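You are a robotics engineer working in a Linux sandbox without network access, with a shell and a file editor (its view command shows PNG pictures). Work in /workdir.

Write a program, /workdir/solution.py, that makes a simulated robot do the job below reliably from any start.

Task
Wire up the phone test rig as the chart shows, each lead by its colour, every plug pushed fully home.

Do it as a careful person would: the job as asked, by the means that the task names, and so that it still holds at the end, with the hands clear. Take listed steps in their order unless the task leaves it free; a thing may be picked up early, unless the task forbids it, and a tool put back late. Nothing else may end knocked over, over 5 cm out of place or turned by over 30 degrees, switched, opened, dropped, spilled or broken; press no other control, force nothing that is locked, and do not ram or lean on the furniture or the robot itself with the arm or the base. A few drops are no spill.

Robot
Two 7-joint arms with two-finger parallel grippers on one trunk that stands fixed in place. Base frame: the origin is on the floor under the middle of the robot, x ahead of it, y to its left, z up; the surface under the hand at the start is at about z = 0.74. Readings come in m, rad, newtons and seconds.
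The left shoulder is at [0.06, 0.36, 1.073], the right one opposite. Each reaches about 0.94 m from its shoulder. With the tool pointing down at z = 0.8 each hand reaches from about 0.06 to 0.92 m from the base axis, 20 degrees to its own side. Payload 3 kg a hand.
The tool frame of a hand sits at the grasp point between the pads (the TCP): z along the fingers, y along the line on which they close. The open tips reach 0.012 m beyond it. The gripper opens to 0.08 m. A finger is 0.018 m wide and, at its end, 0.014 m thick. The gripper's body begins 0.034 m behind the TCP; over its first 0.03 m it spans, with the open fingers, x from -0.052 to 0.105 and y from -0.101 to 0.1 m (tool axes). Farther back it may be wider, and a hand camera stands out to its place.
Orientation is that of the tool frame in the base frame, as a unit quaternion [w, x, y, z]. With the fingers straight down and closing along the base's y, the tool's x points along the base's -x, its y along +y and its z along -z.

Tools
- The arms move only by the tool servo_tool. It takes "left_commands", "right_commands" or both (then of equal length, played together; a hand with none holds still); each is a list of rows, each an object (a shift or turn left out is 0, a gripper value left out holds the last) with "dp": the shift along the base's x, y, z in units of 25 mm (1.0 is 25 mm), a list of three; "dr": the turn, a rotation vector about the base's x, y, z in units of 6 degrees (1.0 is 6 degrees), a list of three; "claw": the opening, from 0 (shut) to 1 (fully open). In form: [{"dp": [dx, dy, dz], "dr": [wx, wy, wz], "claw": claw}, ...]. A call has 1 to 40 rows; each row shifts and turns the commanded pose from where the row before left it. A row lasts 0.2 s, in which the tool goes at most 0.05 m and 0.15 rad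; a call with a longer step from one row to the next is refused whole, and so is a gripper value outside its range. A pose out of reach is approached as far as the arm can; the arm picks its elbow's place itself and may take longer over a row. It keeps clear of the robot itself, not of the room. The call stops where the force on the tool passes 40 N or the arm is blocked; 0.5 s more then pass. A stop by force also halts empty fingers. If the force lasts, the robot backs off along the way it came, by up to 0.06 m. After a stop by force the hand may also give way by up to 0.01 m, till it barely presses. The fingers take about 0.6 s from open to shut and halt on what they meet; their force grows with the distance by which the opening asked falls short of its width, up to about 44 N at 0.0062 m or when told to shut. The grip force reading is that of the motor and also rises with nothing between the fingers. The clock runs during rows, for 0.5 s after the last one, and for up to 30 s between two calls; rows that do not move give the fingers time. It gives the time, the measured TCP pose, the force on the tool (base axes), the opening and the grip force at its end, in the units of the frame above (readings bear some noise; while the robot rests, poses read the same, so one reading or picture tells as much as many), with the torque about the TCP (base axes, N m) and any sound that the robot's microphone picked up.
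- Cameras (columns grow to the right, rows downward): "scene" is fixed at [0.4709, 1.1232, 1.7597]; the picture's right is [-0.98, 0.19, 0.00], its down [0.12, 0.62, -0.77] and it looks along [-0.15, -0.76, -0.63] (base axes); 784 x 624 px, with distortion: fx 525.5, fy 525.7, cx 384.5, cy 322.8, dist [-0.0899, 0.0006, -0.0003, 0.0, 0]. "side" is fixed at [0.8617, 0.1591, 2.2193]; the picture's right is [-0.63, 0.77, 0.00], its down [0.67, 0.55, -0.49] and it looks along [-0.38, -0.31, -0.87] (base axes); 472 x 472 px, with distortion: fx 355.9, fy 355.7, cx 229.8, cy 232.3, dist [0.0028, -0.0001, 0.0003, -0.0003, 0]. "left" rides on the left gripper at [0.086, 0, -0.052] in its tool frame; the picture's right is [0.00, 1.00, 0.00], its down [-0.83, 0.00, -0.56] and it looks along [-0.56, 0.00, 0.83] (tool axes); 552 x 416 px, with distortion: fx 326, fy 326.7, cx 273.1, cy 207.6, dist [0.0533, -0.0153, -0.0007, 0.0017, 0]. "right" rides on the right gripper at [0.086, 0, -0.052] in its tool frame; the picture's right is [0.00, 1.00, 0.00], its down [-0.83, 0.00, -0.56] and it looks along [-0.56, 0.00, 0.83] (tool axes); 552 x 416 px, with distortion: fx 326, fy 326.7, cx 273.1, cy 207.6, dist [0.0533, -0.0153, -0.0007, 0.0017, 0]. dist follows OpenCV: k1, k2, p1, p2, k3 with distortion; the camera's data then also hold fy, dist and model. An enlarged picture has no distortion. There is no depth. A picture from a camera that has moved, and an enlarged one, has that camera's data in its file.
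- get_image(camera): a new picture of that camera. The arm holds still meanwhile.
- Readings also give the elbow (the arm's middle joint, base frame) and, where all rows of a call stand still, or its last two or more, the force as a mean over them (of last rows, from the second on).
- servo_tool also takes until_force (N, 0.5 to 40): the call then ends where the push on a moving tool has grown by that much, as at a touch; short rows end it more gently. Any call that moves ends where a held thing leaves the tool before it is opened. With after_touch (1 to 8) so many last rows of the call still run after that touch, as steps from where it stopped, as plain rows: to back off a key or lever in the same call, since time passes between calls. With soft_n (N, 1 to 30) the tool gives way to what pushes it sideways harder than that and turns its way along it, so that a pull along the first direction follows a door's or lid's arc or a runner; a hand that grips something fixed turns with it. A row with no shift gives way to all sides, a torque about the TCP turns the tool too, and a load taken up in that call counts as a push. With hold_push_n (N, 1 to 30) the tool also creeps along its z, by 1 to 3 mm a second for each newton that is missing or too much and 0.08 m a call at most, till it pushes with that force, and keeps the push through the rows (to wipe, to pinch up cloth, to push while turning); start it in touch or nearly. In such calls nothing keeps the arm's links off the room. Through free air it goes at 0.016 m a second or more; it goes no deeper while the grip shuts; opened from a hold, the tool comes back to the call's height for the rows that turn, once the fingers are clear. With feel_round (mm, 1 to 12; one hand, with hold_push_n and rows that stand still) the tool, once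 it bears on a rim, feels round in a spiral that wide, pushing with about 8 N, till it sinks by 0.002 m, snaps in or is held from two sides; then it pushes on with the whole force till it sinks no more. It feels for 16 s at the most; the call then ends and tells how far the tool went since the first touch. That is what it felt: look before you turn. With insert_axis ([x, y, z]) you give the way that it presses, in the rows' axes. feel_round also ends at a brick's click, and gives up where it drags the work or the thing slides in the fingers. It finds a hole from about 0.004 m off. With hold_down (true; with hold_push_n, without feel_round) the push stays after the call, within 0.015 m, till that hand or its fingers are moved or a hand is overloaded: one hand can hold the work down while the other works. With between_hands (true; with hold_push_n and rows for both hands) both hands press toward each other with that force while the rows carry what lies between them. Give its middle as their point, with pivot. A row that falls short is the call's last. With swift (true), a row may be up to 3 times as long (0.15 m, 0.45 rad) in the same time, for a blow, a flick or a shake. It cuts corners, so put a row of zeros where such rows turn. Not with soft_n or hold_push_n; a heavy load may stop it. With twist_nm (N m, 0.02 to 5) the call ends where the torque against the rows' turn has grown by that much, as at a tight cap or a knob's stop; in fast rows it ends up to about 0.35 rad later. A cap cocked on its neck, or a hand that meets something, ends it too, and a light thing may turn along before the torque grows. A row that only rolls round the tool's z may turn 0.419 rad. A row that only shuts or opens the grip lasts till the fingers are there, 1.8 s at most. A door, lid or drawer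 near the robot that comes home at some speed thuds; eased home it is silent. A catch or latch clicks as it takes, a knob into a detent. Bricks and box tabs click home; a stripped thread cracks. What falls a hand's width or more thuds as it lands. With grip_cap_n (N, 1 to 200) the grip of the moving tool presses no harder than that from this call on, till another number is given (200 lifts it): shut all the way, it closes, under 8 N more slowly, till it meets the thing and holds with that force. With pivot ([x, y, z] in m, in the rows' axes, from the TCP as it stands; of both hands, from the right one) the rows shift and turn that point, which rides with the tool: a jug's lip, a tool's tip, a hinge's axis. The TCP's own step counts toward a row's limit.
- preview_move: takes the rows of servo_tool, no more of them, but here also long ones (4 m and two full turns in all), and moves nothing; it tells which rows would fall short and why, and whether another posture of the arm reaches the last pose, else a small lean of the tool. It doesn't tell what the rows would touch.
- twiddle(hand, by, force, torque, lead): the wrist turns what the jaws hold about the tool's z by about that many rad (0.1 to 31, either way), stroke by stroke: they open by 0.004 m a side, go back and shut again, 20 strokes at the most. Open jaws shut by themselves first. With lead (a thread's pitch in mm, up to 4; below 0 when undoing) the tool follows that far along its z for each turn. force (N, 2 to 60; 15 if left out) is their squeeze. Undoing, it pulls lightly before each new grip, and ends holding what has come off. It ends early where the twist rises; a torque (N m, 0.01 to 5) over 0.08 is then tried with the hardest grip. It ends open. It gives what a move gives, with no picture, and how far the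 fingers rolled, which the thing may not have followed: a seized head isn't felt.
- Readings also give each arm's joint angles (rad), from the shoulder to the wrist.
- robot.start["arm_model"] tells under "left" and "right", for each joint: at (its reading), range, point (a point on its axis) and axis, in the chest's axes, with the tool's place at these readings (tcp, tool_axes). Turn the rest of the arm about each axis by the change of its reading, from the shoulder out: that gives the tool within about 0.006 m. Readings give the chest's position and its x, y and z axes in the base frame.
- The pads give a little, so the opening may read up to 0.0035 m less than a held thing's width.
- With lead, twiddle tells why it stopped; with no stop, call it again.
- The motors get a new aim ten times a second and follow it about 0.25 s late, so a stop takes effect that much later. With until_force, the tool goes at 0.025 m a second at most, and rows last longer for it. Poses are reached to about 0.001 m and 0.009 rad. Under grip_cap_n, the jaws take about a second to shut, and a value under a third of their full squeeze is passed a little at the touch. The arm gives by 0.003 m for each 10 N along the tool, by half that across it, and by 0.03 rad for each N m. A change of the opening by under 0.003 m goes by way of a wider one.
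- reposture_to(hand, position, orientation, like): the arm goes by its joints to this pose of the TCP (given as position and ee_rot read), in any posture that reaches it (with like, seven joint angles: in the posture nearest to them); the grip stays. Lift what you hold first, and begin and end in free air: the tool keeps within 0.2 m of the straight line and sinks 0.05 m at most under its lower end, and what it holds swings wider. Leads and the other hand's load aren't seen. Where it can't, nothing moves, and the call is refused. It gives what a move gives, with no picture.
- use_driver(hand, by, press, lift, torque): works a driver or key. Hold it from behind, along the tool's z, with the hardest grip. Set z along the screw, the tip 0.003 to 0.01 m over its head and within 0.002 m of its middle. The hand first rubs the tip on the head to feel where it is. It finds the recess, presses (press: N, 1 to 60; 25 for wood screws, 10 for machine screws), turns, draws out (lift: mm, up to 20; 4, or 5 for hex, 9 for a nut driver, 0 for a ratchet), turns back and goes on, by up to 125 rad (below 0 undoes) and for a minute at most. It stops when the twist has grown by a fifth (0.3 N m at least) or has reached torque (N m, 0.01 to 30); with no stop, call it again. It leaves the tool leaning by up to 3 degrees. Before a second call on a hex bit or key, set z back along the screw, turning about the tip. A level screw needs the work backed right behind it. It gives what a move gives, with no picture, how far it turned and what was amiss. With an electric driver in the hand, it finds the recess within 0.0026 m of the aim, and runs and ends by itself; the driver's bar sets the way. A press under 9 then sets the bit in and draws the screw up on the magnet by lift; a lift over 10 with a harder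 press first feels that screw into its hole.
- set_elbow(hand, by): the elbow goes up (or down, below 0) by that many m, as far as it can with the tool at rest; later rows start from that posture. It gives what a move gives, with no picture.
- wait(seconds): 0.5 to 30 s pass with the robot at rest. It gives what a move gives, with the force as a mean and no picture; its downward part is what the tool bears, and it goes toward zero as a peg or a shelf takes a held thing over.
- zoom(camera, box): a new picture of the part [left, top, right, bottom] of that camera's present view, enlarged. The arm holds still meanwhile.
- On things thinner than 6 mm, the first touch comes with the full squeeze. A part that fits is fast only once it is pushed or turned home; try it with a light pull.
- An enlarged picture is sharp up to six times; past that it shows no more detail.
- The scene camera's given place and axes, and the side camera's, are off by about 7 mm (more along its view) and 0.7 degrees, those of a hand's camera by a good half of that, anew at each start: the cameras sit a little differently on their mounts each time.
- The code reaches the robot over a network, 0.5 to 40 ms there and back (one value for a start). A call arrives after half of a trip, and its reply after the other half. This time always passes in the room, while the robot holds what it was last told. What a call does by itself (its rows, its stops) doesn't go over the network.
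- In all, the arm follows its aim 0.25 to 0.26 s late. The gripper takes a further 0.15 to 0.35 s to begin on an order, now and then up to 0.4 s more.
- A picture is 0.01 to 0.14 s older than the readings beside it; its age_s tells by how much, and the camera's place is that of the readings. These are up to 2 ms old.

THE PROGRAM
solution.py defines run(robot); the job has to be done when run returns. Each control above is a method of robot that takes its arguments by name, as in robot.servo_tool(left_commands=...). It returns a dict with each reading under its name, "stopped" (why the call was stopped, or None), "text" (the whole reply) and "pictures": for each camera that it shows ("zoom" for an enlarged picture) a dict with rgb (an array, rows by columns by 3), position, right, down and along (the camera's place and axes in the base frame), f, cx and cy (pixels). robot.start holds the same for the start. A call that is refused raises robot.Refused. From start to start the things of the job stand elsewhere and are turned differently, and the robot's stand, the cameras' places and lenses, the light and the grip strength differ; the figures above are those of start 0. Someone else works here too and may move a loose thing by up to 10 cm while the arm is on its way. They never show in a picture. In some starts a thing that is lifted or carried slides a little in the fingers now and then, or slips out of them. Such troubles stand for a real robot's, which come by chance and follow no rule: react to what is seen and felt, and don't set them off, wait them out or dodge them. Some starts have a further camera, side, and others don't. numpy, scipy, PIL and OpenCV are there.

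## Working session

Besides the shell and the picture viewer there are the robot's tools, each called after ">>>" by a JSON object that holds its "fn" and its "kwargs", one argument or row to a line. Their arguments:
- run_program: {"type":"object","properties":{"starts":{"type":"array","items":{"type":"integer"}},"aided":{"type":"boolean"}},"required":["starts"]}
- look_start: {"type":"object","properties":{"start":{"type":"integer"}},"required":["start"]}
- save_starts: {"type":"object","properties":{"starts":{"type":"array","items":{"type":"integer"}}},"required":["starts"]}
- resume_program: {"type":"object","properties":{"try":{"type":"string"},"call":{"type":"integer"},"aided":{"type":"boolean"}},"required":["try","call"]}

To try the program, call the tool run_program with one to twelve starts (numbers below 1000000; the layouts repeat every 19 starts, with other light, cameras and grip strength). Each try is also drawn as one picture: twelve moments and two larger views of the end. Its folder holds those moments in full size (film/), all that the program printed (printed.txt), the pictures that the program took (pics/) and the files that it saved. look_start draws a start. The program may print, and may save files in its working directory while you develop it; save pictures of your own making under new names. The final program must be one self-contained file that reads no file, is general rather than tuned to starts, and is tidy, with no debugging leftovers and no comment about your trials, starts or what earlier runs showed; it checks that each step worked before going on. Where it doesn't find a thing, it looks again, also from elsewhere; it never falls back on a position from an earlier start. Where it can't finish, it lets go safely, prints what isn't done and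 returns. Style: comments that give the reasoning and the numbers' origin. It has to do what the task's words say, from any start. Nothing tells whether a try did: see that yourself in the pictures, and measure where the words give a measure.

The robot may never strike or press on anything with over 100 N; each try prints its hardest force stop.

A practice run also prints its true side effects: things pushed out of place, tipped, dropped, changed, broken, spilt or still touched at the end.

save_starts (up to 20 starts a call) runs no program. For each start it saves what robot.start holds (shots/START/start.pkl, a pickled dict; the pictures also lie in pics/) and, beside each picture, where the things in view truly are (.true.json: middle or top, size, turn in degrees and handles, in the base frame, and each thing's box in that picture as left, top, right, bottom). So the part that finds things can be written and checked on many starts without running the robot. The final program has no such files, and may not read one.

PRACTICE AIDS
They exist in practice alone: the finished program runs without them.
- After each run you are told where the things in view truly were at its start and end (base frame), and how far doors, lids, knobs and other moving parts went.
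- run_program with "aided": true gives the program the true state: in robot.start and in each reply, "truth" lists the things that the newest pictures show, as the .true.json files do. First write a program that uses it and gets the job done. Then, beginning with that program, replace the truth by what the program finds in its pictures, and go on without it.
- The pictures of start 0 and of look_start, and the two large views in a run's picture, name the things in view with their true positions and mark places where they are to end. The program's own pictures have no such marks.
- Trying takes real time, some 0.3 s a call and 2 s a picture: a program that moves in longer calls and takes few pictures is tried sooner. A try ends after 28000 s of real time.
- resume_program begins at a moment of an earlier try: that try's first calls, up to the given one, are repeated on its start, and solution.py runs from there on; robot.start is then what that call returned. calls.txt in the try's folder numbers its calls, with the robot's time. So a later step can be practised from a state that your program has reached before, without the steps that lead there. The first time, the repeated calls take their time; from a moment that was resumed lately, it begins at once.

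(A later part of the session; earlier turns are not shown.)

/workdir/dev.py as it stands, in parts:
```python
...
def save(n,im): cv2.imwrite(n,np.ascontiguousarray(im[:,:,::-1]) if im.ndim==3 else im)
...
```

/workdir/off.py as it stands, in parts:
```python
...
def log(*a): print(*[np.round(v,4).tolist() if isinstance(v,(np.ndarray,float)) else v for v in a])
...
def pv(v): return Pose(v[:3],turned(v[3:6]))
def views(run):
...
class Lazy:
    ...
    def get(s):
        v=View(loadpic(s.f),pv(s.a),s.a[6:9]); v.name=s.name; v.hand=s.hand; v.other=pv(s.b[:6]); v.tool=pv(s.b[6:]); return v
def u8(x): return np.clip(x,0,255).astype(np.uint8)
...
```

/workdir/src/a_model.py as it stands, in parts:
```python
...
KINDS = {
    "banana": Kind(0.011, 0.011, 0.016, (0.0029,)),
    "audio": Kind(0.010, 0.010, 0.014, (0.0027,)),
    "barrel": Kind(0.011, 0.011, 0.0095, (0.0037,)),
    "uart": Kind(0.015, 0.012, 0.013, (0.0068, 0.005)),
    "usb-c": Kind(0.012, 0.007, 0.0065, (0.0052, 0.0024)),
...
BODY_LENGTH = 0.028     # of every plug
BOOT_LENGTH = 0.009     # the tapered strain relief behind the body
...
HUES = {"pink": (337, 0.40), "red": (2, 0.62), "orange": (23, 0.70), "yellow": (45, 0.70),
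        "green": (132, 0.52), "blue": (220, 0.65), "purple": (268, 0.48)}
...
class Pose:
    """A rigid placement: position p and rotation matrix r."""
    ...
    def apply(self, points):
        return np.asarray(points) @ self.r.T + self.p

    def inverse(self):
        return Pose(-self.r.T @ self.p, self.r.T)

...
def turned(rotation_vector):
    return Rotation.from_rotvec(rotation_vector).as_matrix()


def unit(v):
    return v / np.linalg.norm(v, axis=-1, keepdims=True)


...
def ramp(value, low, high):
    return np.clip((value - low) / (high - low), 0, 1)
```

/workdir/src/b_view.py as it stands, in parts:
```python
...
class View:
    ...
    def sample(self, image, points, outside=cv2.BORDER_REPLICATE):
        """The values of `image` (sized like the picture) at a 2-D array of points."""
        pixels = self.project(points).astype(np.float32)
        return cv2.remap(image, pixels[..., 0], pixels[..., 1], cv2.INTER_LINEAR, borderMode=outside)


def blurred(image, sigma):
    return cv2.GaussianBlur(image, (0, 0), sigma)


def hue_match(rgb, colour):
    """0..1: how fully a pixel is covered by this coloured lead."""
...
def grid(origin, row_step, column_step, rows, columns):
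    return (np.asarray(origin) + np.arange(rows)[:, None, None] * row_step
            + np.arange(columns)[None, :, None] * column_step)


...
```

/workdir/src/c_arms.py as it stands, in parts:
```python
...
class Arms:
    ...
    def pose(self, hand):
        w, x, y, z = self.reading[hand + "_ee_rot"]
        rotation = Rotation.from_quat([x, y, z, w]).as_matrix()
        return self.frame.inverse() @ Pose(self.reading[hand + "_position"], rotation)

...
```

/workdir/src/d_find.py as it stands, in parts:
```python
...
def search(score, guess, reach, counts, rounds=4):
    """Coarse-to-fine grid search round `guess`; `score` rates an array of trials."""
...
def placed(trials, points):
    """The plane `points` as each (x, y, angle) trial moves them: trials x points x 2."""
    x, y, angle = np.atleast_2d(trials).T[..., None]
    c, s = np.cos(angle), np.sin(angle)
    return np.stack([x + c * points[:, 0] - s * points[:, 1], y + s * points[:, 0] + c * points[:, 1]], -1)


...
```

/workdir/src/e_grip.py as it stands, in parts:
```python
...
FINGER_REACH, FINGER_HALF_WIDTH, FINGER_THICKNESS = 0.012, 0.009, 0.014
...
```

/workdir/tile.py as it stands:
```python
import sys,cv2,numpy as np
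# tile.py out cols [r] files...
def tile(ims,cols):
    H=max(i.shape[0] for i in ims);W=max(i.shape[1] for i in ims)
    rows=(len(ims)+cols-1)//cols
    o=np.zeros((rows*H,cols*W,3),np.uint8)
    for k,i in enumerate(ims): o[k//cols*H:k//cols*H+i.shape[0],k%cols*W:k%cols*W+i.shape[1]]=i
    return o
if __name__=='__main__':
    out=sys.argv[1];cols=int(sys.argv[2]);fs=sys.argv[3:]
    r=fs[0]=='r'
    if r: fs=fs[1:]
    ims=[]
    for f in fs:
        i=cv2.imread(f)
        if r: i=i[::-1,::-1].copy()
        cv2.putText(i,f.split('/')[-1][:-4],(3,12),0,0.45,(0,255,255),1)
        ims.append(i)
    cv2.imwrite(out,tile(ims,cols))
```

```bash
cd /workdir && cat src/e_grip.py src/g_job.py; cat off.py summ.py build.py
```

```text
# ---------------------------------------------------------------------------------------------
# Where the hand fits
# ---------------------------------------------------------------------------------------------

FINGER_REACH, FINGER_HALF_WIDTH, FINGER_THICKNESS = 0.012, 0.009, 0.014
TILTS = np.radians([15, 20, 25, 30, 35])


def prism(outline, half_width):
    """Points, 6 mm apart, on a part with this outline in the tool's x-z plane."""
    sides = [np.linspace(a, b, int(np.hypot(*np.subtract(a, b)) / 0.006) + 2)
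             for a, b in zip(outline, outline[1:])]
    across = np.linspace(-half_width, half_width, int(half_width / 0.003) + 2)
    return np.array([(x, y, z) for x, z in np.vstack(sides) for y in across])


HAND_SHAPE = np.vstack([
    prism([(-0.021, -0.1), (-0.021, -0.034), (0.021, -0.034), (0.021, -0.1)], 0.103),   # body
    prism([(-0.052, -0.081), (-0.052, -0.043), (-0.029, -0.043)], 0.016),               # box on its back
    prism([(0.021, -0.082), (0.072, -0.063), (0.095, -0.048), (0.108, -0.069)], 0.016)])  # camera


def hand_shape(opening):
    """Points on the hand in its own frame; the fingers thicken to 27 mm toward the body."""
    finger = np.array([(x, opening / 2 + share * np.interp(-z, (0.01, 0.03), (FINGER_THICKNESS, 0.027)), z)
                       for x in (-FINGER_HALF_WIDTH, 0, FINGER_HALF_WIDTH) for share in (0, 0.5, 1)
                       for z in np.linspace(-0.034, FINGER_REACH, 9)])
    return np.vstack([HAND_SHAPE, finger, finger * (1, -1, 1)])


def obstacles(plugged):
    """Boxes round all that is rigid: the cases, the fixture's clamp and the plugs in sockets."""
    low, high = CASES["FIXTURE"]
    boxes = [*CASES.values(), (low + (0.04, 0.03, 0), high + (0, -0.03, 0.013))]
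    for socket in plugged:
        half = np.array([0, KINDS[socket.kind].width, KINDS[socket.kind].height]) / 2
        boxes.append((socket.place - half - (BODY_LENGTH + BOOT_LENGTH) * X, socket.place + half))
    return np.array(boxes)


def clearance(tool, opening, boxes):
    points = tool.apply(hand_shape(opening))[:, None]
    return np.maximum(boxes[:, 0] - points, points - boxes[:, 1]).max(-1).min()


def grip_pose(place, heading, tilt, gap=0.001):
    """The tool with its fingertips centred on `place` and their lowest edge `gap` over the bench."""
    rotation = camera_ahead(heading, tilt)
    tips = np.array([*place, gap + FINGER_HALF_WIDTH * abs(np.sin(tilt))])
    return Pose(tips - FINGER_REACH * rotation[:, 2], rotation)


def lying(plug):
    """The pose of a plug that lies flat: x along it toward the tip, z up."""
    return Pose([*plug.place, KINDS[plug.kind].height / 2], turned(plug.heading * Z))


Grip = namedtuple("Grip", "cost tool opening clutter")


def plan_grip(plug, colour, bench, boxes, headings):
    """The best way to take a plug by its body with the hand turned within `headings`, or None."""
    width = KINDS[plug.kind].width
    along = np.array([np.cos(plug.heading), np.sin(plug.heading)])
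    offsets = np.abs((bench.points - plug.place) @ turned(plug.heading * Z)[:2, :2])
    itself = (offsets < (0.03, width / 2 + (0.005 if colour == "black" else 0.002))).all(-1)
    others = np.maximum(
        np.max([bench.cover[c] for c in HUES if c != colour], 0),
        np.max([bench.cover[c] for c in {colour, "black", "white"}], 0) * ~itself).astype(np.float32)
    options = []
    for skew, back, room in product(np.radians([0, 10, -10, 20, -20, 32, -32]),
                                    (0.002, 0.005, -0.001), (0.005, 0.003)):
        heading, place = plug.heading + skew, plug.place - back * along
        if not headings[0] <= heading <= headings[1]:
            continue
        opening = width + 2 * room + 0.02 * abs(np.sin(skew))
        under = patch((-0.0105, 0.0105), (0, opening / 2 + FINGER_THICKNESS + 0.001), (0.001, 0.001), mirrored=True)
        clutter = bench.at(others, placed([*place, heading], under)).sum()      # mm^2
        cost = clutter / 20 + 6 * abs(skew) + 300 * abs(back - 0.002) + 400 * (0.005 - room)
        options.append((cost, place, heading, opening, clutter))
    best = None
    for cost, place, heading, opening, clutter in sorted(options, key=lambda option: option[0]):
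        for tilt in TILTS:
            total = cost + 5 * (tilt - TILTS[0])
            if best and total >= best.cost:
                break
            tool = grip_pose(place, heading, tilt)
            if all(clearance(tool.shifted(rise * Z), opening, boxes) > 0.0025 for rise in (0, 0.015, 0.03)):
                best = Grip(total, tool, opening, clutter)
    return best
# ---------------------------------------------------------------------------------------------
# The job
# ---------------------------------------------------------------------------------------------

WIRING = {"red": (1, 2), "yellow": (3, 6), "green": (4, 7), "black": (0, 5), "orange": (14, 17),
          "purple": (13, 16), "pink": (9, 12), "blue": (8, 11), "white": (10, 15)}
WATCH_DISTANCE = 0.31
TRAVEL_Z = 0.10


class Job:
    def __init__(self, robot):
        self.arms = Arms(robot)
        self.hand = None            # the working hand; the other one watches it
        self.plugged = {}           # socket name -> colour
        self.sightings = {}         # colour -> where its loose plugs were last seen
        self.wiring = {colour: [SOCKETS[i] for i in pair] for colour, pair in WIRING.items()}

    # ----- getting about -----

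    def watch_pose(self, y):
        """Where the other hand stands to see a plug held at `y` from the side, out of the way."""
        heading = -SIDE[self.hand] * -np.pi / 2
        return looking_at(np.array([-0.15, y, TRAVEL_Z]), WATCH_DISTANCE, heading, np.radians(15), np.radians(10))

    def travel(self, *path, opening=None, pace=0.045):
        self.arms.move({self.hand: path, OTHER[self.hand]: [self.watch_pose(pose.p[1]) for pose in path]},
                       pace, openings=None if opening is None else {self.hand: opening})

    def overview_pose(self, y):
        return camera_at(np.array([-0.05, y, 0.26]), camera_ahead(0, TILTS[0]))

    def use(self, hand, y):
        """Make `hand` the working one, over `y`."""
        if hand != self.hand:
            self.hand = hand
        self.travel(self.overview_pose(y), opening=FULL_OPENING)

    def boxes(self):
        return obstacles([socket for socket in SOCKETS if socket.name in self.plugged])

    def headings(self, hand, y):
        """The headings that the hand's last joint allows it at `y`."""
        inward = np.arctan2(0.36 - SIDE[hand] * (self.arms.frame.p[1] + y), 0.5)
        return sorted(SIDE[hand] * np.array([-np.radians(38) - inward, np.radians(100)]))

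    # ----- looking -----

    def map_from(self, hand, centre=None):
        self.arms.tag = 'over' if centre is None else 'close %.4f %.4f' % tuple(centre)  #DBG
        if centre is None:
            view = self.arms.look(hand)
            centre, reach, step = (-0.15, view.pose.p[1]), 0.22, 0.001
        else:
            view, reach, step = self.arms.look(hand, [*centre, PLUG_LEVEL], 1.5), 0.065, 0.0005
        return BenchMap(view, self.arms.pose(hand), self.arms.width(hand), centre, reach, step)

    def loose_plugs(self, bench, colour):
        kinds = sorted({socket.kind for socket in self.wiring[colour] if socket.name not in self.plugged})
        if not kinds:
            return []
        eye = bench.view.pose.p
        middles = [socket.place - BODY_LENGTH / 2 * X for socket in SOCKETS if socket.name in self.plugged
                   and (colour not in HUES or self.plugged[socket.name] == colour)]
        seated = [Plug((eye + (m - eye) * (eye[2] - PLUG_LEVEL) / (eye[2] - m[2]))[:2], 0, None) for m in middles]
        return [(score, plug) for score, plug in bench.plugs(colour, kinds)
                if plug.place[0] < -0.008 and not any(overlap(plug, other) for other in seated)]

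    def survey(self):
        arms = self.arms
        ys = {"left": (-0.02, -0.26), "right": (-0.5, -0.74)}
        # Each wrist can turn round only by way of the other hand's side.
        arms.move({hand: [Pose([-0.13, ys[hand][0], 0.19], camera_behind(-SIDE[hand] * np.pi / 2, 0))]
                   for hand in HANDS})
        found = {colour: [] for colour in COLOURS}
        for stop in range(2):
            arms.move({hand: [self.overview_pose(ys[hand][stop])] for hand in HANDS})
            for hand in HANDS:
                bench = self.map_from(hand)
                for colour in COLOURS:
                    found[colour] += self.loose_plugs(bench, colour)
        for colour in COLOURS:
            if found[colour]:
                self.sightings[colour] = max(found[colour], key=lambda f: f[0])[1].place
        log('SURVEY', {c: p.round(3).tolist() for c, p in self.sightings.items()})  #DBG

    # ----- one plug -----

    def plug_in(self, colour):
        arms = self.arms
        free = [socket for socket in self.wiring[colour] if socket.name not in self.plugged]
        y = self.sightings.get(colour, free[0].place)[1]
        middle = np.mean([y] + [socket.place[1] for socket in self.wiring[colour]])
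        self.use("left" if middle + arms.frame.p[1] > 0 else "right", y)
        hand = self.hand
        found = self.loose_plugs(self.map_from(hand), colour)[:len(free)]
        log('FOUND', colour, [(round(s, 2), p.place.round(3).tolist(), round(np.degrees(p.heading)), p.kind) for s, p in found])  #DBG
        if not found:
            raise Trouble(f"no loose {colour} plug was seen")
        plugs = sorted((plug for _, plug in found), key=lambda plug: -plug.place[1])
        pairs = list(zip(plugs, free))
        plug, socket = max(pairs, key=lambda pair: abs(pair[0].place[1] - pair[1].place[1]))
        self.sightings[colour] = plug.place
        eye = np.array([min(plug.place[0], -0.04), plug.place[1], 0.17])
        self.travel(camera_at(eye, camera_ahead(0, TILTS[0])))
        bench = self.map_from(hand, plug.place)
        near = [(s, p) for s, p in self.loose_plugs(bench, colour) if np.linalg.norm(p.place - plug.place) < 0.015]
        log('CLOSE', colour, [(round(s, 2), p.place.round(4).tolist(), round(np.degrees(p.heading)), p.kind) for s, p in near])  #DBG
        if not near:
            raise Trouble(f"the {colour} plug was not there on a closer look")
        plug = near[0][1]
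        if socket.kind != plug.kind:
            socket = next(s for s in free if s.kind == plug.kind)
        grip = plan_grip(plug, colour, bench, self.boxes(), self.headings(hand, plug.place[1]))
        if grip is None:
            raise Trouble(f"the {colour} plug cannot be reached")
        log('GRIP', grip.cost, grip.clutter, grip.opening, np.degrees(np.arccos(-grip.tool.r[2, 2])), np.degrees(grip.tool.heading))  #DBG
        self.travel(grip.tool.shifted(0.07 * Z), opening=grip.opening)
        arms.move({hand: [grip.tool.shifted(0.018 * Z)]}, 0.02)
        arms.settle(hand, grip.tool.shifted(0.018 * Z))
        arms.move({hand: [grip.tool]}, 0.005, until_force=8)
        arms.set_fingers(hand, 0)
        tool = arms.pose(hand)
        held = tool.inverse() @ lying(plug._replace(heading=grip.tool.heading))
        held.p[1] = 0
        log('HELD', arms.width(hand), held.p)  #DBG
        if abs(arms.width(hand) + 0.0007 - KINDS[plug.kind].width) > 0.0018:
            raise Trouble(f"the fingers closed to {arms.width(hand):.4f} m on the {colour} plug")
        shown = Pose([-0.13, socket.place[1], TRAVEL_Z]) @ held.inverse()
        arms.move({hand: [grip.tool.shifted(0.06 * Z)]}, 0.02)
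        self.travel(shown, pace=0.03)
        arms.tag = 'side %s %s %s' % (colour, plug.kind, ' '.join('%.5f' % v for v in np.r_[held.p, Rotation.from_matrix(held.r).as_rotvec()]))  #DBG
        arms.look(OTHER[hand], (arms.pose(hand) @ held).p, 3)
        kind = KINDS[plug.kind]
        before = Pose(socket.place - (BODY_LENGTH / 2 + kind.tip + 0.003) * X) @ held.inverse()
        arms.move({hand: [before.shifted(-0.02 * X)]}, 0.02)
        arms.move({hand: [before]}, 0.008, until_force=10)
        arms.settle(hand, before)
        arms.sounds.clear()
        start = (arms.pose(hand) @ held).p - socket.place
        arms.servo({hand: [{}] * 3}, hold_push_n=15, feel_round=4, insert_axis=list(arms.frame.r[:, 0]))
        off = (arms.pose(hand) @ held).p - socket.place + BODY_LENGTH / 2 * X
        log('INSERT', colour, socket.name, hand, 'start', start[1:] * 1e3, 'end', off * 1e3, arms.sounds, arms.reading['time'])  #DBG
        if "snap" not in arms.sounds:
            arms.move({hand: [before.shifted(-0.02 * X)]}, 0.008)
            self.travel(grip_pose((-0.14, socket.place[1]), 0, TILTS[0], 0.012))
            raise Trouble(f"the {colour} plug did not snap into {socket.name}")
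        self.plugged[socket.name] = colour
        arms.set_fingers(hand, kind.width + 0.008)
        arms.move({hand: [arms.pose(hand).shifted((-0.012, 0, 0.045))]}, 0.015)

    def recover(self):
        arms, hand = self.arms, self.hand
        if arms.width(hand) < 0.03:
            arms.set_fingers(hand, max(arms.width(hand) + 0.008, 0.02))
        tool = arms.pose(hand)
        if tool.p[2] < TRAVEL_Z:
            arms.move({hand: [tool.shifted((TRAVEL_Z - tool.p[2]) * Z)]}, 0.02)

    def work(self):
        self.arms.find_rig()
        self.survey()
        for colour in self.wiring:
            failures = 0
            while failures < 2 and any(socket.name not in self.plugged for socket in self.wiring[colour]):
                log('=====', colour, self.arms.reading['time'])  #DBG
                try:
                    self.plug_in(colour)
                except Trouble as trouble:
                    log('TROUBLE', trouble)  #DBG
                    failures += 1
                    self.recover()
        for y in (-0.7, -0.4, -0.1):
            self.use("left" if y + self.arms.frame.p[1] > 0 else "right", y)
            self.map_from(self.hand)
        print(len(self.plugged), "plugged")


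def run(robot):
    Job(robot).work()
# offline helpers
import glob,json,re,sys
for f in sorted(glob.glob('/workdir/src/[a-z]_*.py')): exec(compile(open(f).read(),f,'exec'))
def log(*a): print(*[np.round(v,4).tolist() if isinstance(v,(np.ndarray,float)) else v for v in a])
from dev import loadpic,save
from tile import tile
def pv(v): return Pose(v[:3],turned(v[3:6]))
def views(run):
    run=glob.glob(f'/workdir/runs/{run}')[0]
    L=[l for l in open(run+'/log.txt') if l.startswith(('VIEW','SHOT'))]
    fs=[f for f in sorted(glob.glob(run+'/pics/*.png'),key=lambda f:int(f.split('/')[-1].split('_')[0])) if not f.split('/')[-1].startswith('000')]
    if not any(l.startswith('SHOT') for l in L): fs=fs[10:]
    out=[]
    for l,f in zip(L,fs):
        if l.startswith('SHOT'): continue
        a,b=[np.array(json.loads(x)) for x in re.findall(r'\[.*?\]',l)[:2]]
        out.append(Lazy(f,l.split()[2],a,b,l))
    return out
class Lazy:
    def __init__(s,f,hand,a,b,l): s.f,s.hand,s.a,s.b,s.l=f,hand,a,b,l; s.name=f.split('/')[-1][:-4]; s.tag=l.strip().split(']')[-1].strip()
    def get(s):
        v=View(loadpic(s.f),pv(s.a),s.a[6:9]); v.name=s.name; v.hand=s.hand; v.other=pv(s.b[:6]); v.tool=pv(s.b[6:]); return v
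def u8(x): return np.clip(x,0,255).astype(np.uint8)
KIND_OF=dict(black=['banana'],red=['banana'],yellow=['banana'],green=['banana'],blue=['uart'],pink=['audio'],white=['usb-a','usb-c'],purple=['usb-a','usb-c'],orange=['barrel'])
def draw(m,found,sc=1):
    im=cv2.resize(u8(m.rgb*np.where(m.seen,1,.4)[...,None]),None,fx=sc,fy=sc,interpolation=cv2.INTER_CUBIC)
    for s,p in found:
        w=KINDS[p.kind].width/2
        q=placed([*p.place,p.heading],np.array([[-.014,-w],[.014,-w],[.014,0],[.03,0],[.014,0],[.014,w],[-.014,w]]))[0]
        px=(((m.corner-q)/m.step+.5)*sc-.5)[:,::-1]
        cv2.polylines(im,[(px*8).astype(np.int32)],True,(0,255,255),1,cv2.LINE_AA,3)
        cv2.putText(im,'%d'%(s*100),tuple(int(v) for v in px[0]+[0,12]),0,.4,(255,255,0),1)
    return im
import sys,glob,re
# summ.py run  : compact list of troubles
for d in sorted(glob.glob('runs/%s_*'%sys.argv[1])):
    L=open(d+'/log.txt').read().splitlines()
    ins=[l for l in L if l.startswith('INSERT')]
    print('##',d.split('/')[1],[l[6:] for l in L if l.startswith('FRAME')],'inserts',len(ins),'snaps',sum('snap' in l for l in ins),'pops',sum(' pop' in l for l in L if l.startswith('   .')))
    t=''
    for l in L:
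        if l.startswith('   .'): t=l.split()[2]
        if l.startswith(('TROUBLE','NOTE')) or 'limit at' in l or (l.startswith('   .') and (' pop' in l or 'thud' in l)): print('  ',t,re.sub(r"q \[.*?\]",'',l)[:170])
import sys,glob
# build.py [final] [extra files...]
args=sys.argv[1:]; final=args[:1]==['final']
if final: args=args[1:]
files=sorted(glob.glob('src/[a-z]_*.py'))+args
text=''
for f in files:
    text+=open(f).read().rstrip('\n')+'\n\n\n'
text=text.rstrip('\n')+'\n'
if final: text=''.join(l for l in text.splitlines(True) if '#DBG' not in l)
open('solution.py','w').write(text); compile(text,'solution.py','exec'); print(len(text.splitlines()),'lines')
```

```bash
cd /workdir && ls runs | tail -14; ls runs/009_start0; cat tile.py; python3 summ.py 009 | cut -c1-150 | head -70
```

```text
006_start0
007_start0
008_start1
008_start11
008_start3
008_start4
008_start7
008_start8
009_start0
009_start10
009_start2
009_start5
009_start6
009_start9
calls.txt
film
film.png
log.txt
pics
printed.txt
solution.py
import sys,cv2,numpy as np
# tile.py out cols [r] files...
def tile(ims,cols):
    H=max(i.shape[0] for i in ims);W=max(i.shape[1] for i in ims)
    rows=(len(ims)+cols-1)//cols
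    o=np.zeros((rows*H,cols*W,3),np.uint8)
    for k,i in enumerate(ims): o[k//cols*H:k//cols*H+i.shape[0],k%cols*W:k%cols*W+i.shape[1]]=i
    return o
if __name__=='__main__':
    out=sys.argv[1];cols=int(sys.argv[2]);fs=sys.argv[3:]
    r=fs[0]=='r'
    if r: fs=fs[1:]
    ims=[]
    for f in fs:
        i=cv2.imread(f)
        if r: i=i[::-1,::-1].copy()
        cv2.putText(i,f.split('/')[-1][:-4],(3,12),0,0.45,(0,255,255),1)
        ims.append(i)
    cv2.imwrite(out,tile(ims,cols))
## 009_start0 ['[0.7123, 0.342, 0.7399] 0.001 0.1037'] inserts 20 snaps 17 pops 0
   122.5 TROUBLE the yellow plug did not snap into FIXTURE BATT
   288.3 TROUBLE the black plug did not snap into FIXTURE GND
   365.3 TROUBLE the black plug did not snap into FIXTURE GND
## 009_start10 ['[0.7634, 0.2949, 0.7393] -0.0006 0.1087'] inserts 17 snaps 16 pops 3
   492.6    . 308 492.6 r [-0.0592, -0.3575, 0.0666] e [78.2, 159.4, -42.6] F [7.4, 5.7, -16.7] w 0.014   stopped in row 3 (right hand): the force on 
   492.6    . 308 492.6 l [-0.1498, -0.1576, 0.1799] e [0.3, 160.5, -0.1] F [-0.4, -1.1, 1.0] w 0.0192   stopped in row 3 (right hand): the force on t
   494.5    . 310 494.5 r [-0.0593, -0.3805, 0.0671] e [-1.9, 136.5, 21.9] F [10.6, 13.8, -14.4] w 0.0142   stopped in row 5 (right hand): the force o
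   497.7    . 312 497.7 r [-0.0452, -0.4793, 0.0553] e [-7.9, 37.7, 10.1] F [0.8, -2.5, -1.3] w 0.0002  pop stopped in row 5 (right hand): the held th
   523.4 TROUBLE the blue plug did not snap into PROGRAMMER UART
   560.2    . 339 560.2 r [-0.1119, -0.3223, 0.1569] e [7.7, -14.4, -30.6] F [6.4, -1.5, -11.3] w 0.0797   stopped in row 6 (right hand): the force on
   560.2    . 339 560.2 l [-0.1502, -0.1084, 0.1781] e [-0.2, 0.5, -1.9] F [0.5, -0.4, 0.4] w 0.0192   stopped in row 6 (right hand): the force on the
   563.9    . 343 563.9 r [-0.1, -0.4326, 0.0938] e [-56.4, 23.4, 8.9] F [3.7, 8.2, -6.1] w 0.0695   stopped in row 3 (right hand): the force on the t
   563.9    . 343 563.9 l [-0.1488, -0.2588, 0.1783] e [1.2, -1.8, -1.7] F [-0.2, -1.4, -1.0] w 0.0192   stopped in row 3 (right hand): the force on t
   572.0    . 349 572.0 r [-0.0516, -0.4233, 0.0373] e [-5.1, 26.6, 3.8] F [-4.7, 11.4, 3.6] w 0.0052   stopped in row 1 (right hand): the force on th
   572.0 TROUBLE the fingers closed to 0.0052 m on the blue plug
   577.9    . 352 577.9 r [-0.0755, -0.4569, 0.1161] e [44.2, 112.3, -71.4] F [0.3, 2.8, -2.1] w 0.0799  pop stopped in row 4 (right hand): the force 
   577.9    . 352 577.9 l [-0.1491, -0.2922, 0.1786] e [0.9, 78.1, -1.4] F [-0.2, -1.5, -1.2] w 0.0192  pop stopped in row 4 (right hand): the force o
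   580.4    . 354 580.4 r [-0.1193, -0.5358, 0.0982] e [0.3, -0.7, 0.7] F [-0.5, 0.2, 0.1] w 0.0799  thud 
   580.4    . 354 580.4 l [-0.1504, -0.3341, 0.1785] e [-0.4, 2.0, -1.5] F [-0.3, -0.1, 0.1] w 0.0192  thud 
   608.6 TROUBLE the white plug cannot be reached
   614.9 TROUBLE the white plug cannot be reached
   618.8    . 380 618.8 r [-0.1097, -0.5872, 0.1249] e [9.9, 112.8, -62.6] F [3.8, 14.9, -4.3] w 0.0799   stopped in row 4 (right hand): the force on 
   618.8    . 380 618.8 l [-0.1504, -0.4091, 0.1821] e [-0.4, 92.0, 2.1] F [-0.1, -0.0, 0.6] w 0.0192   stopped in row 4 (right hand): the force on th
## 009_start2 ['[0.7118, 0.2938, 0.7398] 0.001 0.0745'] inserts 17 snaps 15 pops 0
   176.5    . 103 176.5 l [-0.1205, -0.2138, 0.0975] e [10.5, -26.8, -13.4] F [5.2, -5.1, -2.9] w 0.0116   stopped in row 7 (left hand): the force on 
   176.5    . 103 176.5 r [-0.1498, -0.4052, 0.1792] e [0.2, -19.4, -0.8] F [-0.3, -0.6, 0.1] w 0.0801   stopped in row 7 (left hand): the force on th
   189.4 TROUBLE no loose green plug was seen
   191.2 TROUBLE no loose green plug was seen
   250.0 TROUBLE the black plug did not snap into SUPPLY -
   279.6 TROUBLE the black plug did not snap into SUPPLY -
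   482.7 TROUBLE the blue plug cannot be reached
   488.4 TROUBLE the blue plug cannot be reached
## 009_start5 ['[0.663, 0.3934, 0.7405] 0.0008 0.087'] inserts 17 snaps 17 pops 0
   463.1    . 271 463.1 r [-0.0647, -0.3655, 0.0254] e [-1.3, -0.2, 2.6] F [-1.3, -0.6, 3.2] w 0.0   stopped in row 2 (right hand): the force on the t
   463.1 TROUBLE the fingers closed to 0.0000 m on the blue plug
   549.9 TROUBLE no loose white plug was seen
   551.4 TROUBLE no loose white plug was seen
## 009_start6 ['[0.6605, 0.3438, 0.7396] 0.0037 0.1447'] inserts 13 snaps 13 pops 0
   78.6 TROUBLE the fingers closed to 0.0001 m on the red plug
   96.2 TROUBLE the fingers closed to 0.0001 m on the red plug
   113.1 TROUBLE the fingers closed to 0.0002 m on the yellow plug
   126.9 TROUBLE the fingers closed to 0.0000 m on the yellow plug
   507.4 TROUBLE the fingers closed to 0.0152 m on the white plug
   525.6 TROUBLE the fingers closed to 0.0153 m on the white plug
## 009_start9 ['[0.7629, 0.3431, 0.7401] -0.0007 0.0641'] inserts 19 snaps 16 pops 4
   72.7 TROUBLE the red plug did not snap into SUPPLY +
   222.2 TROUBLE the green plug did not snap into METER V
   448.0    . 262 448.0 r [-0.1433, -0.7345, 0.0263] e [-0.2, -0.5, 0.4] F [-0.3, 0.4, -0.4] w 0.0029  pop 
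   448.0    . 262 448.0 l [-0.1505, -0.5344, 0.1803] e [-0.5, 0.7, 0.3] F [-0.4, -0.2, -0.4] w 0.0191  pop 
   448.0 TROUBLE the purple plug did not snap into HUB 2
   571.6 TROUBLE the fingers closed to 0.0000 m on the blue plug
   589.8 TROUBLE the fingers closed to 0.0001 m on the blue plug
   603.2    . 367 603.2 r [-0.1114, -0.5719, 0.0231] e [-1.1, -0.4, -0.2] F [-0.2, 1.0, 1.5] w 0.0001   stopped in row 2 (right hand): the force on th
   603.2 TROUBLE the fingers closed to 0.0001 m on the white plug
   646.2    . 395 646.2 r [-0.1086, -0.4979, 0.0899] e [23.1, -49.1, -23.7] F [-1.4, 2.5, -1.5] w 0.0115  pop stopped in row 6 (right hand): the force
   646.2    . 395 646.2 l [-0.1495, -0.2833, 0.1791] e [0.5, -33.3, -0.9] F [0.5, 0.6, -0.3] w 0.0191  pop stopped in row 6 (right hand): the force on
```

View /workdir/start0/pics/000_scene.png

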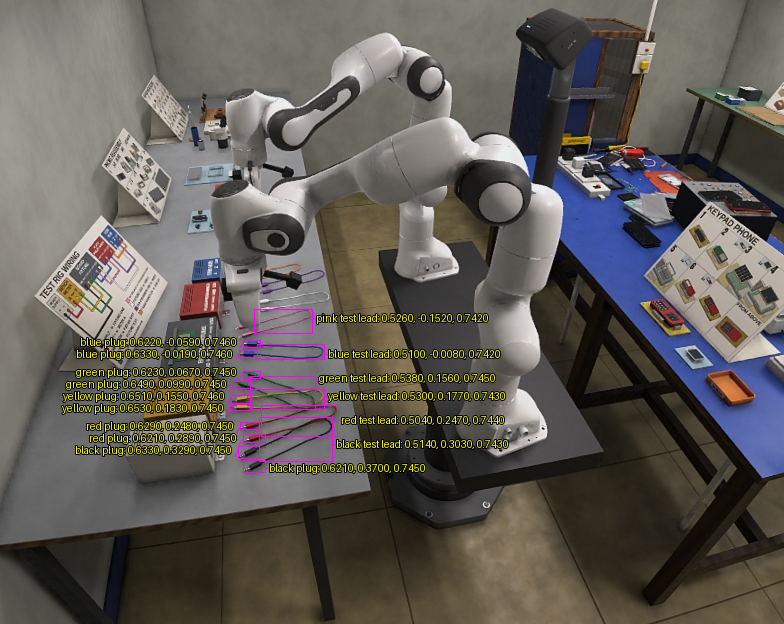

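```bash
cd /workdir && cat > t5.py <<'E'
from off import *
ims=[]
for run in sys.argv[1:]:
  for l in views(run):
    if not l.tag.startswith('side'): continue
    v=l.get(); t=l.tag.split(); held=pv(np.array(t[3:],float))
    P=v.other@held
    # rectify on the vertical plane through the plug
    s=0.0002
    sign=1
    pts=grid(P.p+[-0.04,0,0.025],-s*Z,s*X,200,400)
    im=u8(v.sample(v.rgb,pts)*1.1)
    im=cv2.resize(im,None,fx=.7,fy=.7,interpolation=cv2.INTER_AREA)
    cv2.putText(im,run[4:]+' '+l.name[:3]+' '+t[1],(2,12),0,.4,(255,255,0),1)
    for x in (-0.014,0.014):
        u=int((x+0.04)/s*.7); cv2.line(im,(u,int(0.025/s*.7)-3),(u,int(0.025/s*.7)+3),(0,255,255),1)
    ims.append(im)
print(len(ims))
save('v/a.png',tile(ims,5))
E
python3 t5.py 009_start0 009_start9; grep -n "def save" -A3 dev.py
```

```text
39
20:def save(n,im): cv2.imwrite(n,np.ascontiguousarray(im[:,:,::-1]) if im.ndim==3 else im)
21-from scipy.spatial.transform import Rotation as Rot
22-def corr(p,c):
23-    q=dict(p); R=np.array([p['right'],p['down'],p['along']]).T
```

View /workdir/v/a.png

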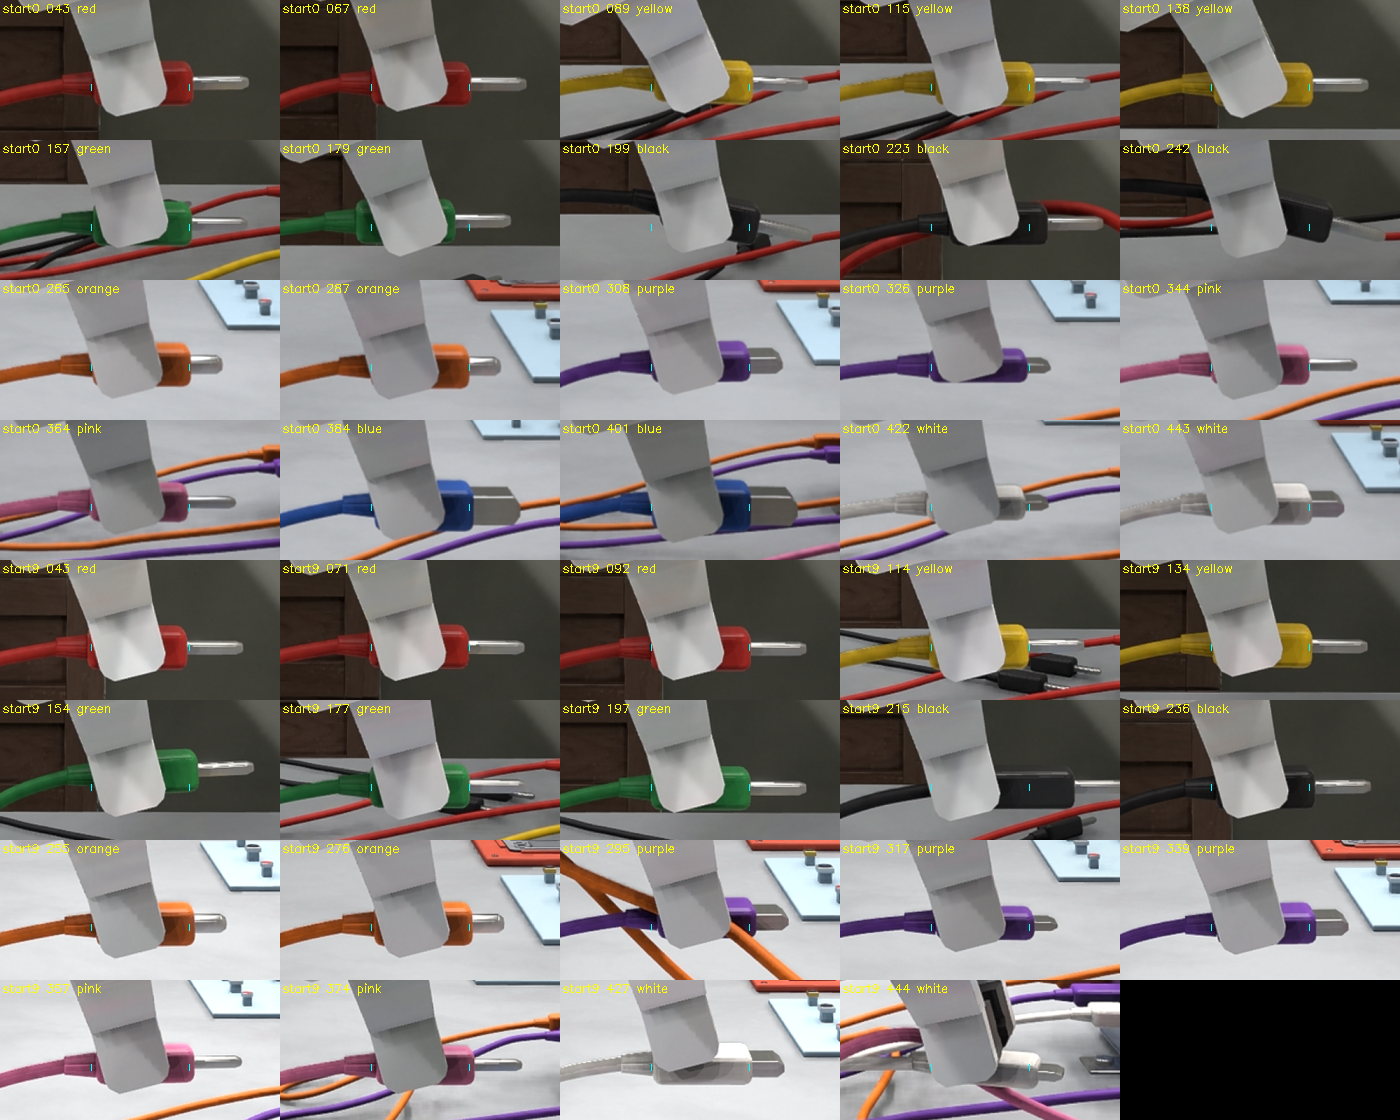

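```bash
cd /workdir && grep -h INSERT runs/009_start9/log.txt | cut -c1-170 | awk '{$1="";print}' | head -9; grep -h INSERT runs/009_start0/log.txt | awk '{$1="";print}'| head -6;  grep -n -i "pop" runs/009_start2/calls.txt | head -3; tail -3 runs/009_start2/calls.txt | cut -c1-300; grep -n -B14 "fingers closed" runs/009_start6/log.txt | grep -v VIEW | sed -e 's/q \[[^]]*\]//' | cut -c1-210 | head -16
```

```text
 red SUPPLY + left start [-0.0879, 0.7027] end [-1.4346, 1.6116, 1.4407] [] 69.2
 red METER A left start [0.1544, 0.3922] end [0.4762, 0.4959, 0.1943] ['snap'] 99.2
 red SUPPLY + left start [0.1107, -0.2852] end [-0.3284, 0.7566, 0.3947] ['snap'] 128.0
 yellow FIXTURE BATT left start [0.0421, -0.0819] end [0.6492, 0.8172, -0.2036] ['snap'] 156.1
 yellow METER COM left start [-0.1822, -0.2742] end [-0.6248, 0.7387, 0.0128] ['snap'] 187.7
 green METER V left start [-0.1378, -0.1165] end [-8.2113, 0.5831, -5.7176] [] 219.1
 green FIXTURE TEST left start [-0.0381, -0.4049] end [0.3097, 0.7179, 0.0062] ['snap'] 252.6
 green METER V left start [0.1265, 0.2949] end [-0.2116, 0.6848, 0.314] ['snap'] 280.5
 black FIXTURE GND left start [-0.0637, -0.7114] end [-11.2404, 1.9462, -1.8076] ['snap'] 320.1
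 red METER A left start [-0.2764, -0.282] end [0.5976, 1.949, -0.4736] ['snap'] 62.3
 red SUPPLY + left start [0.4242, -0.2841] end [1.0848, 1.8109, 0.3891] ['snap'] 92.0
 yellow FIXTURE BATT left start [-0.5245, -0.0016] end [-4.1481, 0.9841, 0.8489] [] 119.2
 yellow FIXTURE BATT left start [0.051, 0.4102] end [-0.3063, 1.7497, 0.6125] ['snap'] 152.2
 yellow METER COM left start [0.217, -0.2069] end [0.5831, 1.8106, 0.4147] ['snap'] 190.2
 green FIXTURE TEST left start [0.3039, -0.1938] end [0.6097, 1.5311, 0.4208] ['snap'] 216.2
334 548.7 s get_image
335 552.5 s servo_tool
336 552.5 s get_image
68-FOUND red [(0.76, [-0.054, -0.101], -46, 'banana')]
69-   . 42 69.2 l [-0.1242, -0.1034, 0.096] e [-0.6, -2.5, -1.5] F [-1.0, 0.1, -0.3] w 0.0795   
70-   . 42 69.2 r [-0.1504, -0.3, 0.18] e [-0.4, -0.1, 0.0] F [-0.3, 0.2, -0.3] w 0.0799   
72-CLOSE red [(0.83, [-0.0534, -0.1025], -46, 'banana')]
73-GRIP 23.2677 375.50403 0.0205 35.0 -36.1937
74-   . 44 72.0 l [-0.0621, -0.0944, 0.0873] e [0.3, 0.4, 1.3] F [0.6, 0.4, -0.6] w 0.0211   
75-   . 44 72.0 r [-0.1506, -0.2949, 0.1796] e [-0.6, -1.1, -0.4] F [0.5, -0.2, -0.4] w 0.0799   
76-   . 45 73.5 l [-0.0625, -0.0949, 0.036] e [0.0, -0.1, 2.0] F [-0.1, -0.2, 1.0] w 0.0211   
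77-   . 46 74.7 l [-0.0626, -0.0941, 0.0353] e [-0.2, 0.7, 1.3] F [-0.7, 0.8, 0.0] w 0.0211   
78-   . 47 75.8 l [-0.0624, -0.0951, 0.0344] e [0.1, -0.3, 0.4] F [-0.7, 0.7, 0.3] w 0.0211   
79-   . 48 77.2 l [-0.0615, -0.0956, 0.0265] e [1.0, -0.8, 10.5] F [0.2, -0.9, 0.4] w 0.021   stopped in row 5 (left hand): the force on the tool changed by as much as was asked; the commanded pose now lies on 
80-   . 49 78.6 l [-0.0615, -0.0955, 0.0266] e [0.0, 0.1, 0.1] F [-0.6, -1.2, 0.2] w 0.0001   
81-HELD 0.0001 [-0.0035, 0.0, 0.0233]
82:TROUBLE the fingers closed to 0.0001 m on the red plug
--
90-   . 54 86.0 l [-0.1225, -0.1035, 0.0966] e [-0.9, -1.3, -0.9] F [0.0, 1.7, -0.1] w 0.0795   
```

```bash
cd /workdir && cat > t6.py <<'E'
from off import *
ims=[]
for run in sys.argv[1:]:
  for l in views(run):
    if not l.tag.startswith('close'): continue
    v=l.get(); c=np.array(l.tag.split()[1:3],float)
    s=0.0007
    pts=grid([0.0,c[1]+0.06,0.005],-s*X,-s*Y,230,170)
    im=u8(v.sample(v.rgb,pts,cv2.BORDER_CONSTANT)*1.1)
    cv2.putText(im,run[9:]+' '+l.name[:3],(2,12),0,.4,(255,255,0),1)
    cv2.circle(im,(85,int(-c[0]/s)),3,(0,255,255),1)
    ims.append(im[:200])
print(len(ims))
save('v/a.png',tile(ims,10))
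E
python3 t6.py 009_start6 009_start5 009_start9
```

```text
59
```

View /workdir/v/a.png

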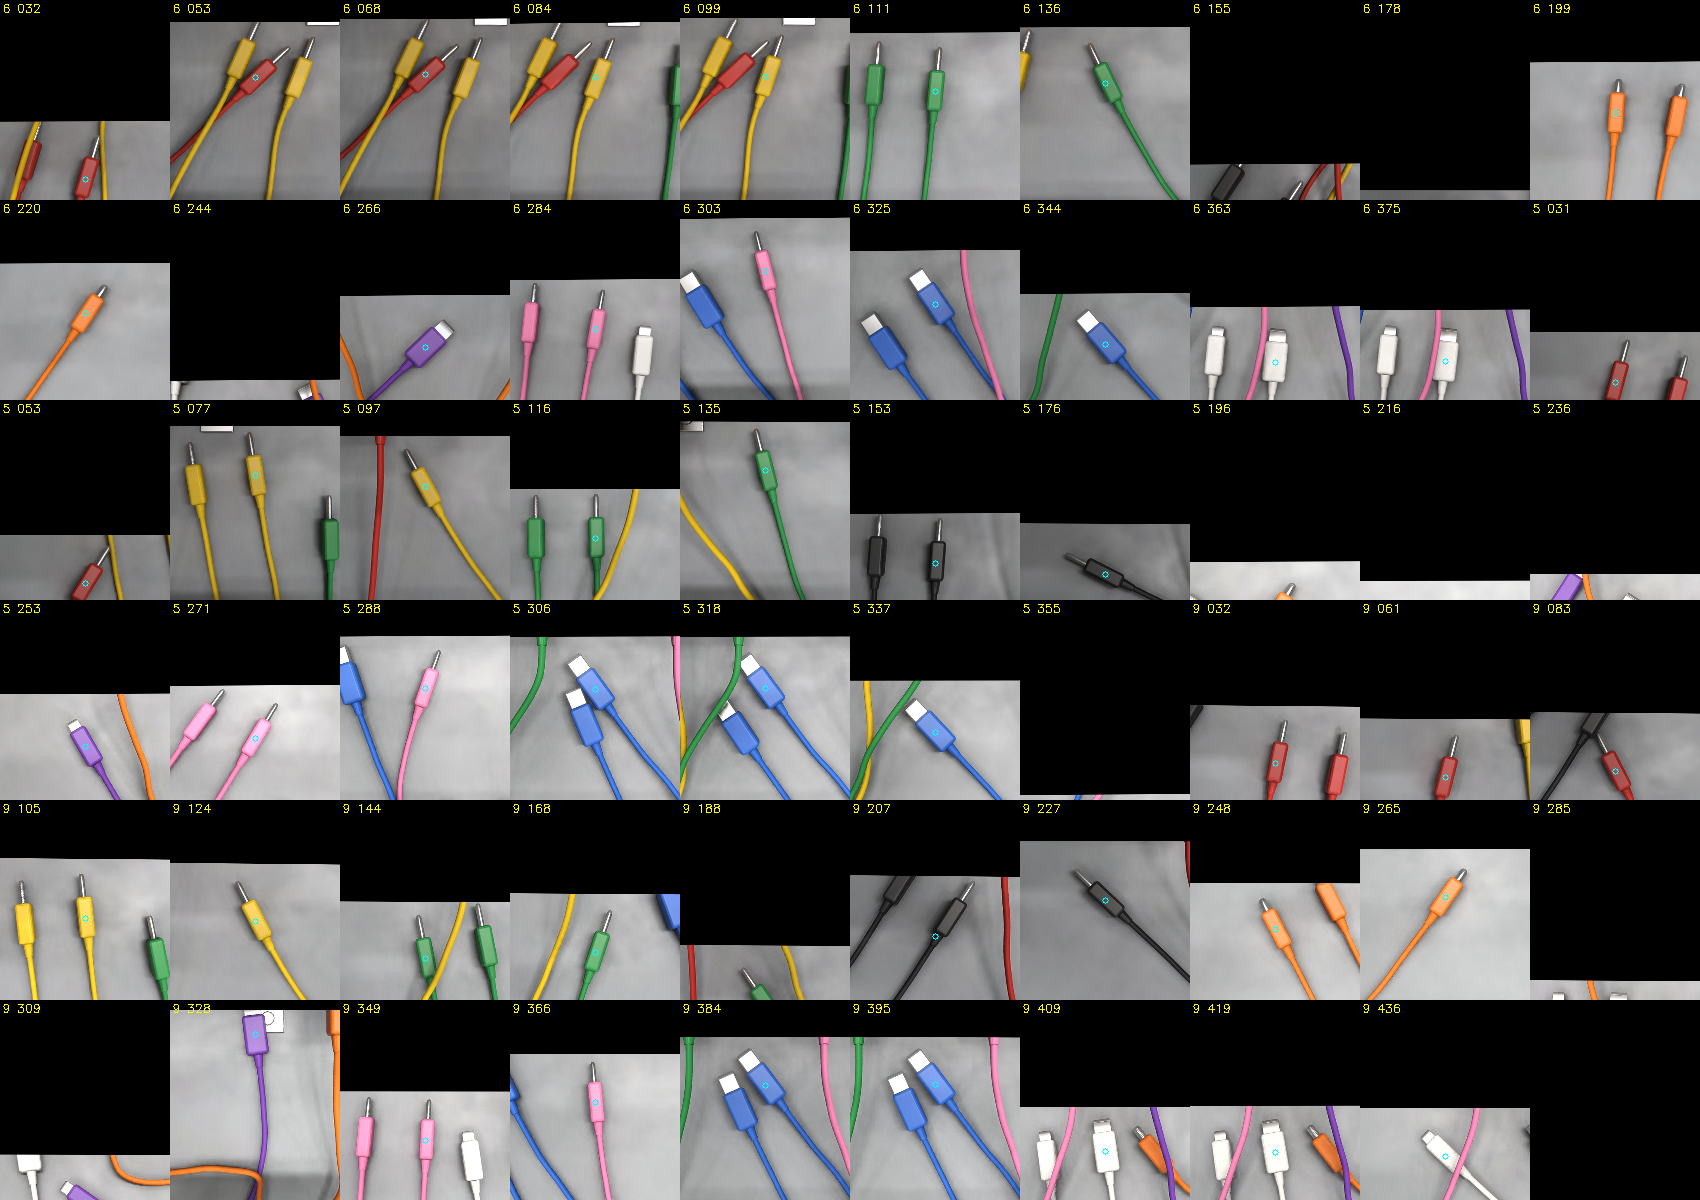

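```bash
cd /workdir && cat > src/f_hold.py <<'E'
# ---------------------------------------------------------------------------------------------
# How a plug sits in the fingers
# ---------------------------------------------------------------------------------------------

def side_outline(kind, slope):
    """Points on a plug's outline and their normals, as a camera sees it from `slope` above level."""
    width, height, tip, outline = KINDS[kind]
    round_tip = len(outline) == 1
    body = height / 2 + slope * (width / 2 - 0.002)     # its edges are rounded by 2 mm
    # The tips are 1 mm slimmer all round than the outlines printed on their sockets.
    metal = outline[-1] - 0.001 + (0 if round_tip else slope * (outline[0] - 0.001))
    end, boot = BODY_LENGTH / 2, 0.0031
    edges = [((0.002 - end, body), (end - 0.002, body)), ((end, body - 0.001), (end, metal + 0.001)),
             ((end + 0.001, metal), (end + tip - 0.002, metal)), ((end + tip, metal / 2), (end + tip, 0)),
             ((-end - BOOT_LENGTH, boot - 0.0005), (-end - 0.001, boot + 0.0003))]
    points, normals = [], []
    for a, b in np.array(edges):
        # Few edges run crosswise, and they alone tell how far the plug sticks out: sample them densely.
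        count = 2 + int(np.linalg.norm(b - a) / (0.0005 if a[0] == b[0] else 0.0015))
        points += list(np.linspace(a, b, count))
        normals += [unit(b - a)[::-1] * (-1, 1)] * count
    return (np.vstack([v, np.array(v) * (1, -1)]) for v in (points, normals))


def measure_hold(view, tool, expected, kind, colour):
    """The plug's pose in the tool frame from a side view, and how well it fits (1 at best).

    The flat pads fix all but its two shifts and its turn in their plane.
    """
    step, reach = 0.0002, np.array([0.055, 0.03])
    plane = tool @ expected
    points = plane.apply(grid([-reach[0], 0, -reach[1]], step * Z, step * X, *(2 * reach[::-1] / step).astype(int)))
    rgb = view.sample(view.rgb, points)
    eye = tool.inverse().apply(view.pose.p)
    rays = tool.inverse().apply(points) - eye
    free = 1.0
    for depth in KINDS[kind].width / 2 + np.array([0, FINGER_THICKNESS]):
        hits = eye + rays * ((np.sign(eye[1]) * depth - eye[1]) / rays[..., 1:2])
        free = free * ((np.abs(hits[..., 0]) > FINGER_HALF_WIDTH + 0.001) | (hits[..., 2] > FINGER_REACH))
    if colour in HUES:
        own = hue_match(rgb, colour)
    else:       # judged against the white finger in the same light
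        shade = rgb.max(2) / np.median(rgb.max(2)[free == 0])
        own = ramp(-shade, -0.45, -0.3) if colour == "black" else ramp(shade, 0.5, 0.7)
        own *= ramp((rgb.min(2) + 8) / (rgb.max(2) + 8), 0.68, 0.8)
    sight = plane.inverse().apply(view.pose.p)
    outline, normals = side_outline(kind, abs(sight[2] / sight[1]))
    plastic = outline[:, 0] <= BODY_LENGTH / 2
    layers = np.dstack([blurred(np.log(rgb + 25), 1.5), own]).astype(np.float32)
    free = free.astype(np.float32)

    def at(image, trials, offset):
        pixels = ((placed(trials, outline + offset * normals) + reach) / step).astype(np.float32)
        return cv2.remap(image, pixels[..., 0], pixels[..., 1], cv2.INTER_LINEAR, borderMode=cv2.BORDER_REPLICATE)

    def score(trials):
        change = at(layers, trials, -0.0006) - at(layers, trials, 0.0006)
        contrast = np.linalg.norm(change[..., :3], axis=-1)
        # Any edge counts, however faint (white on grey); one of the right colour counts double.
        merit = contrast / (contrast + 0.15) + change[..., 3] * plastic - 0.3
        return (merit * at(free, trials, 0)).sum(1) / len(outline)

    rough = np.array(list(product(np.arange(-0.016, 0.0161, 0.001), np.arange(-0.008, 0.0081, 0.0008),
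                                  np.radians(np.arange(-32, 33, 4)))))
    fit, quality = max((search(score, guess, (0.001, 0.0008, 0.05), (5, 5, 5), rounds=3)
                        for guess in rough[np.argsort(-score(rough))[:8]]), key=lambda f: f[1])
    measure_hold.debug = rgb, free, outline, fit, reach, step  #DBG
    return expected @ Pose([fit[0], 0, fit[1]], turned(-fit[2] * Y)), float(quality)
E
cat > t7.py <<'E'
from off import *
import time
ims=[]
for run in sys.argv[1:]:
  for l in views(run):
    if not l.tag.startswith('side'): continue
    v=l.get(); t=l.tag.split(); held=pv(np.array(t[3:9],float))
    t0=time.time()
    h,q=measure_hold(v,v.other,held,t[2],t[1])
    rgb,free,outline,fit,reach,step=measure_hold.debug
    im=u8(rgb*1.1*(0.8+0.2*free[...,None]))
    for p in (placed(fit,outline)[0]+reach)/step: cv2.circle(im,(int(p[0]*8),int(p[1]*8)),9,(0,255,255),-1,cv2.LINE_AA,3)
    im=cv2.resize(im[::-1][70:-70,110:-70],None,fx=.7,fy=.7,interpolation=cv2.INTER_AREA)
    cv2.putText(im,'%s %s q%d %.1f %.1f %d'%(run[9:],l.name[:3],q*100,fit[0]*1e3,fit[1]*1e3,np.degrees(fit[2])),(2,12),0,.4,(255,255,0),1)
    ims.append(im)
print(len(ims),time.time()-t0)
save('v/a.png',tile(ims,6))
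E
python3 t7.py 009_start0 009_start9 009_start10
```

```text
56 0.5110945701599121
```

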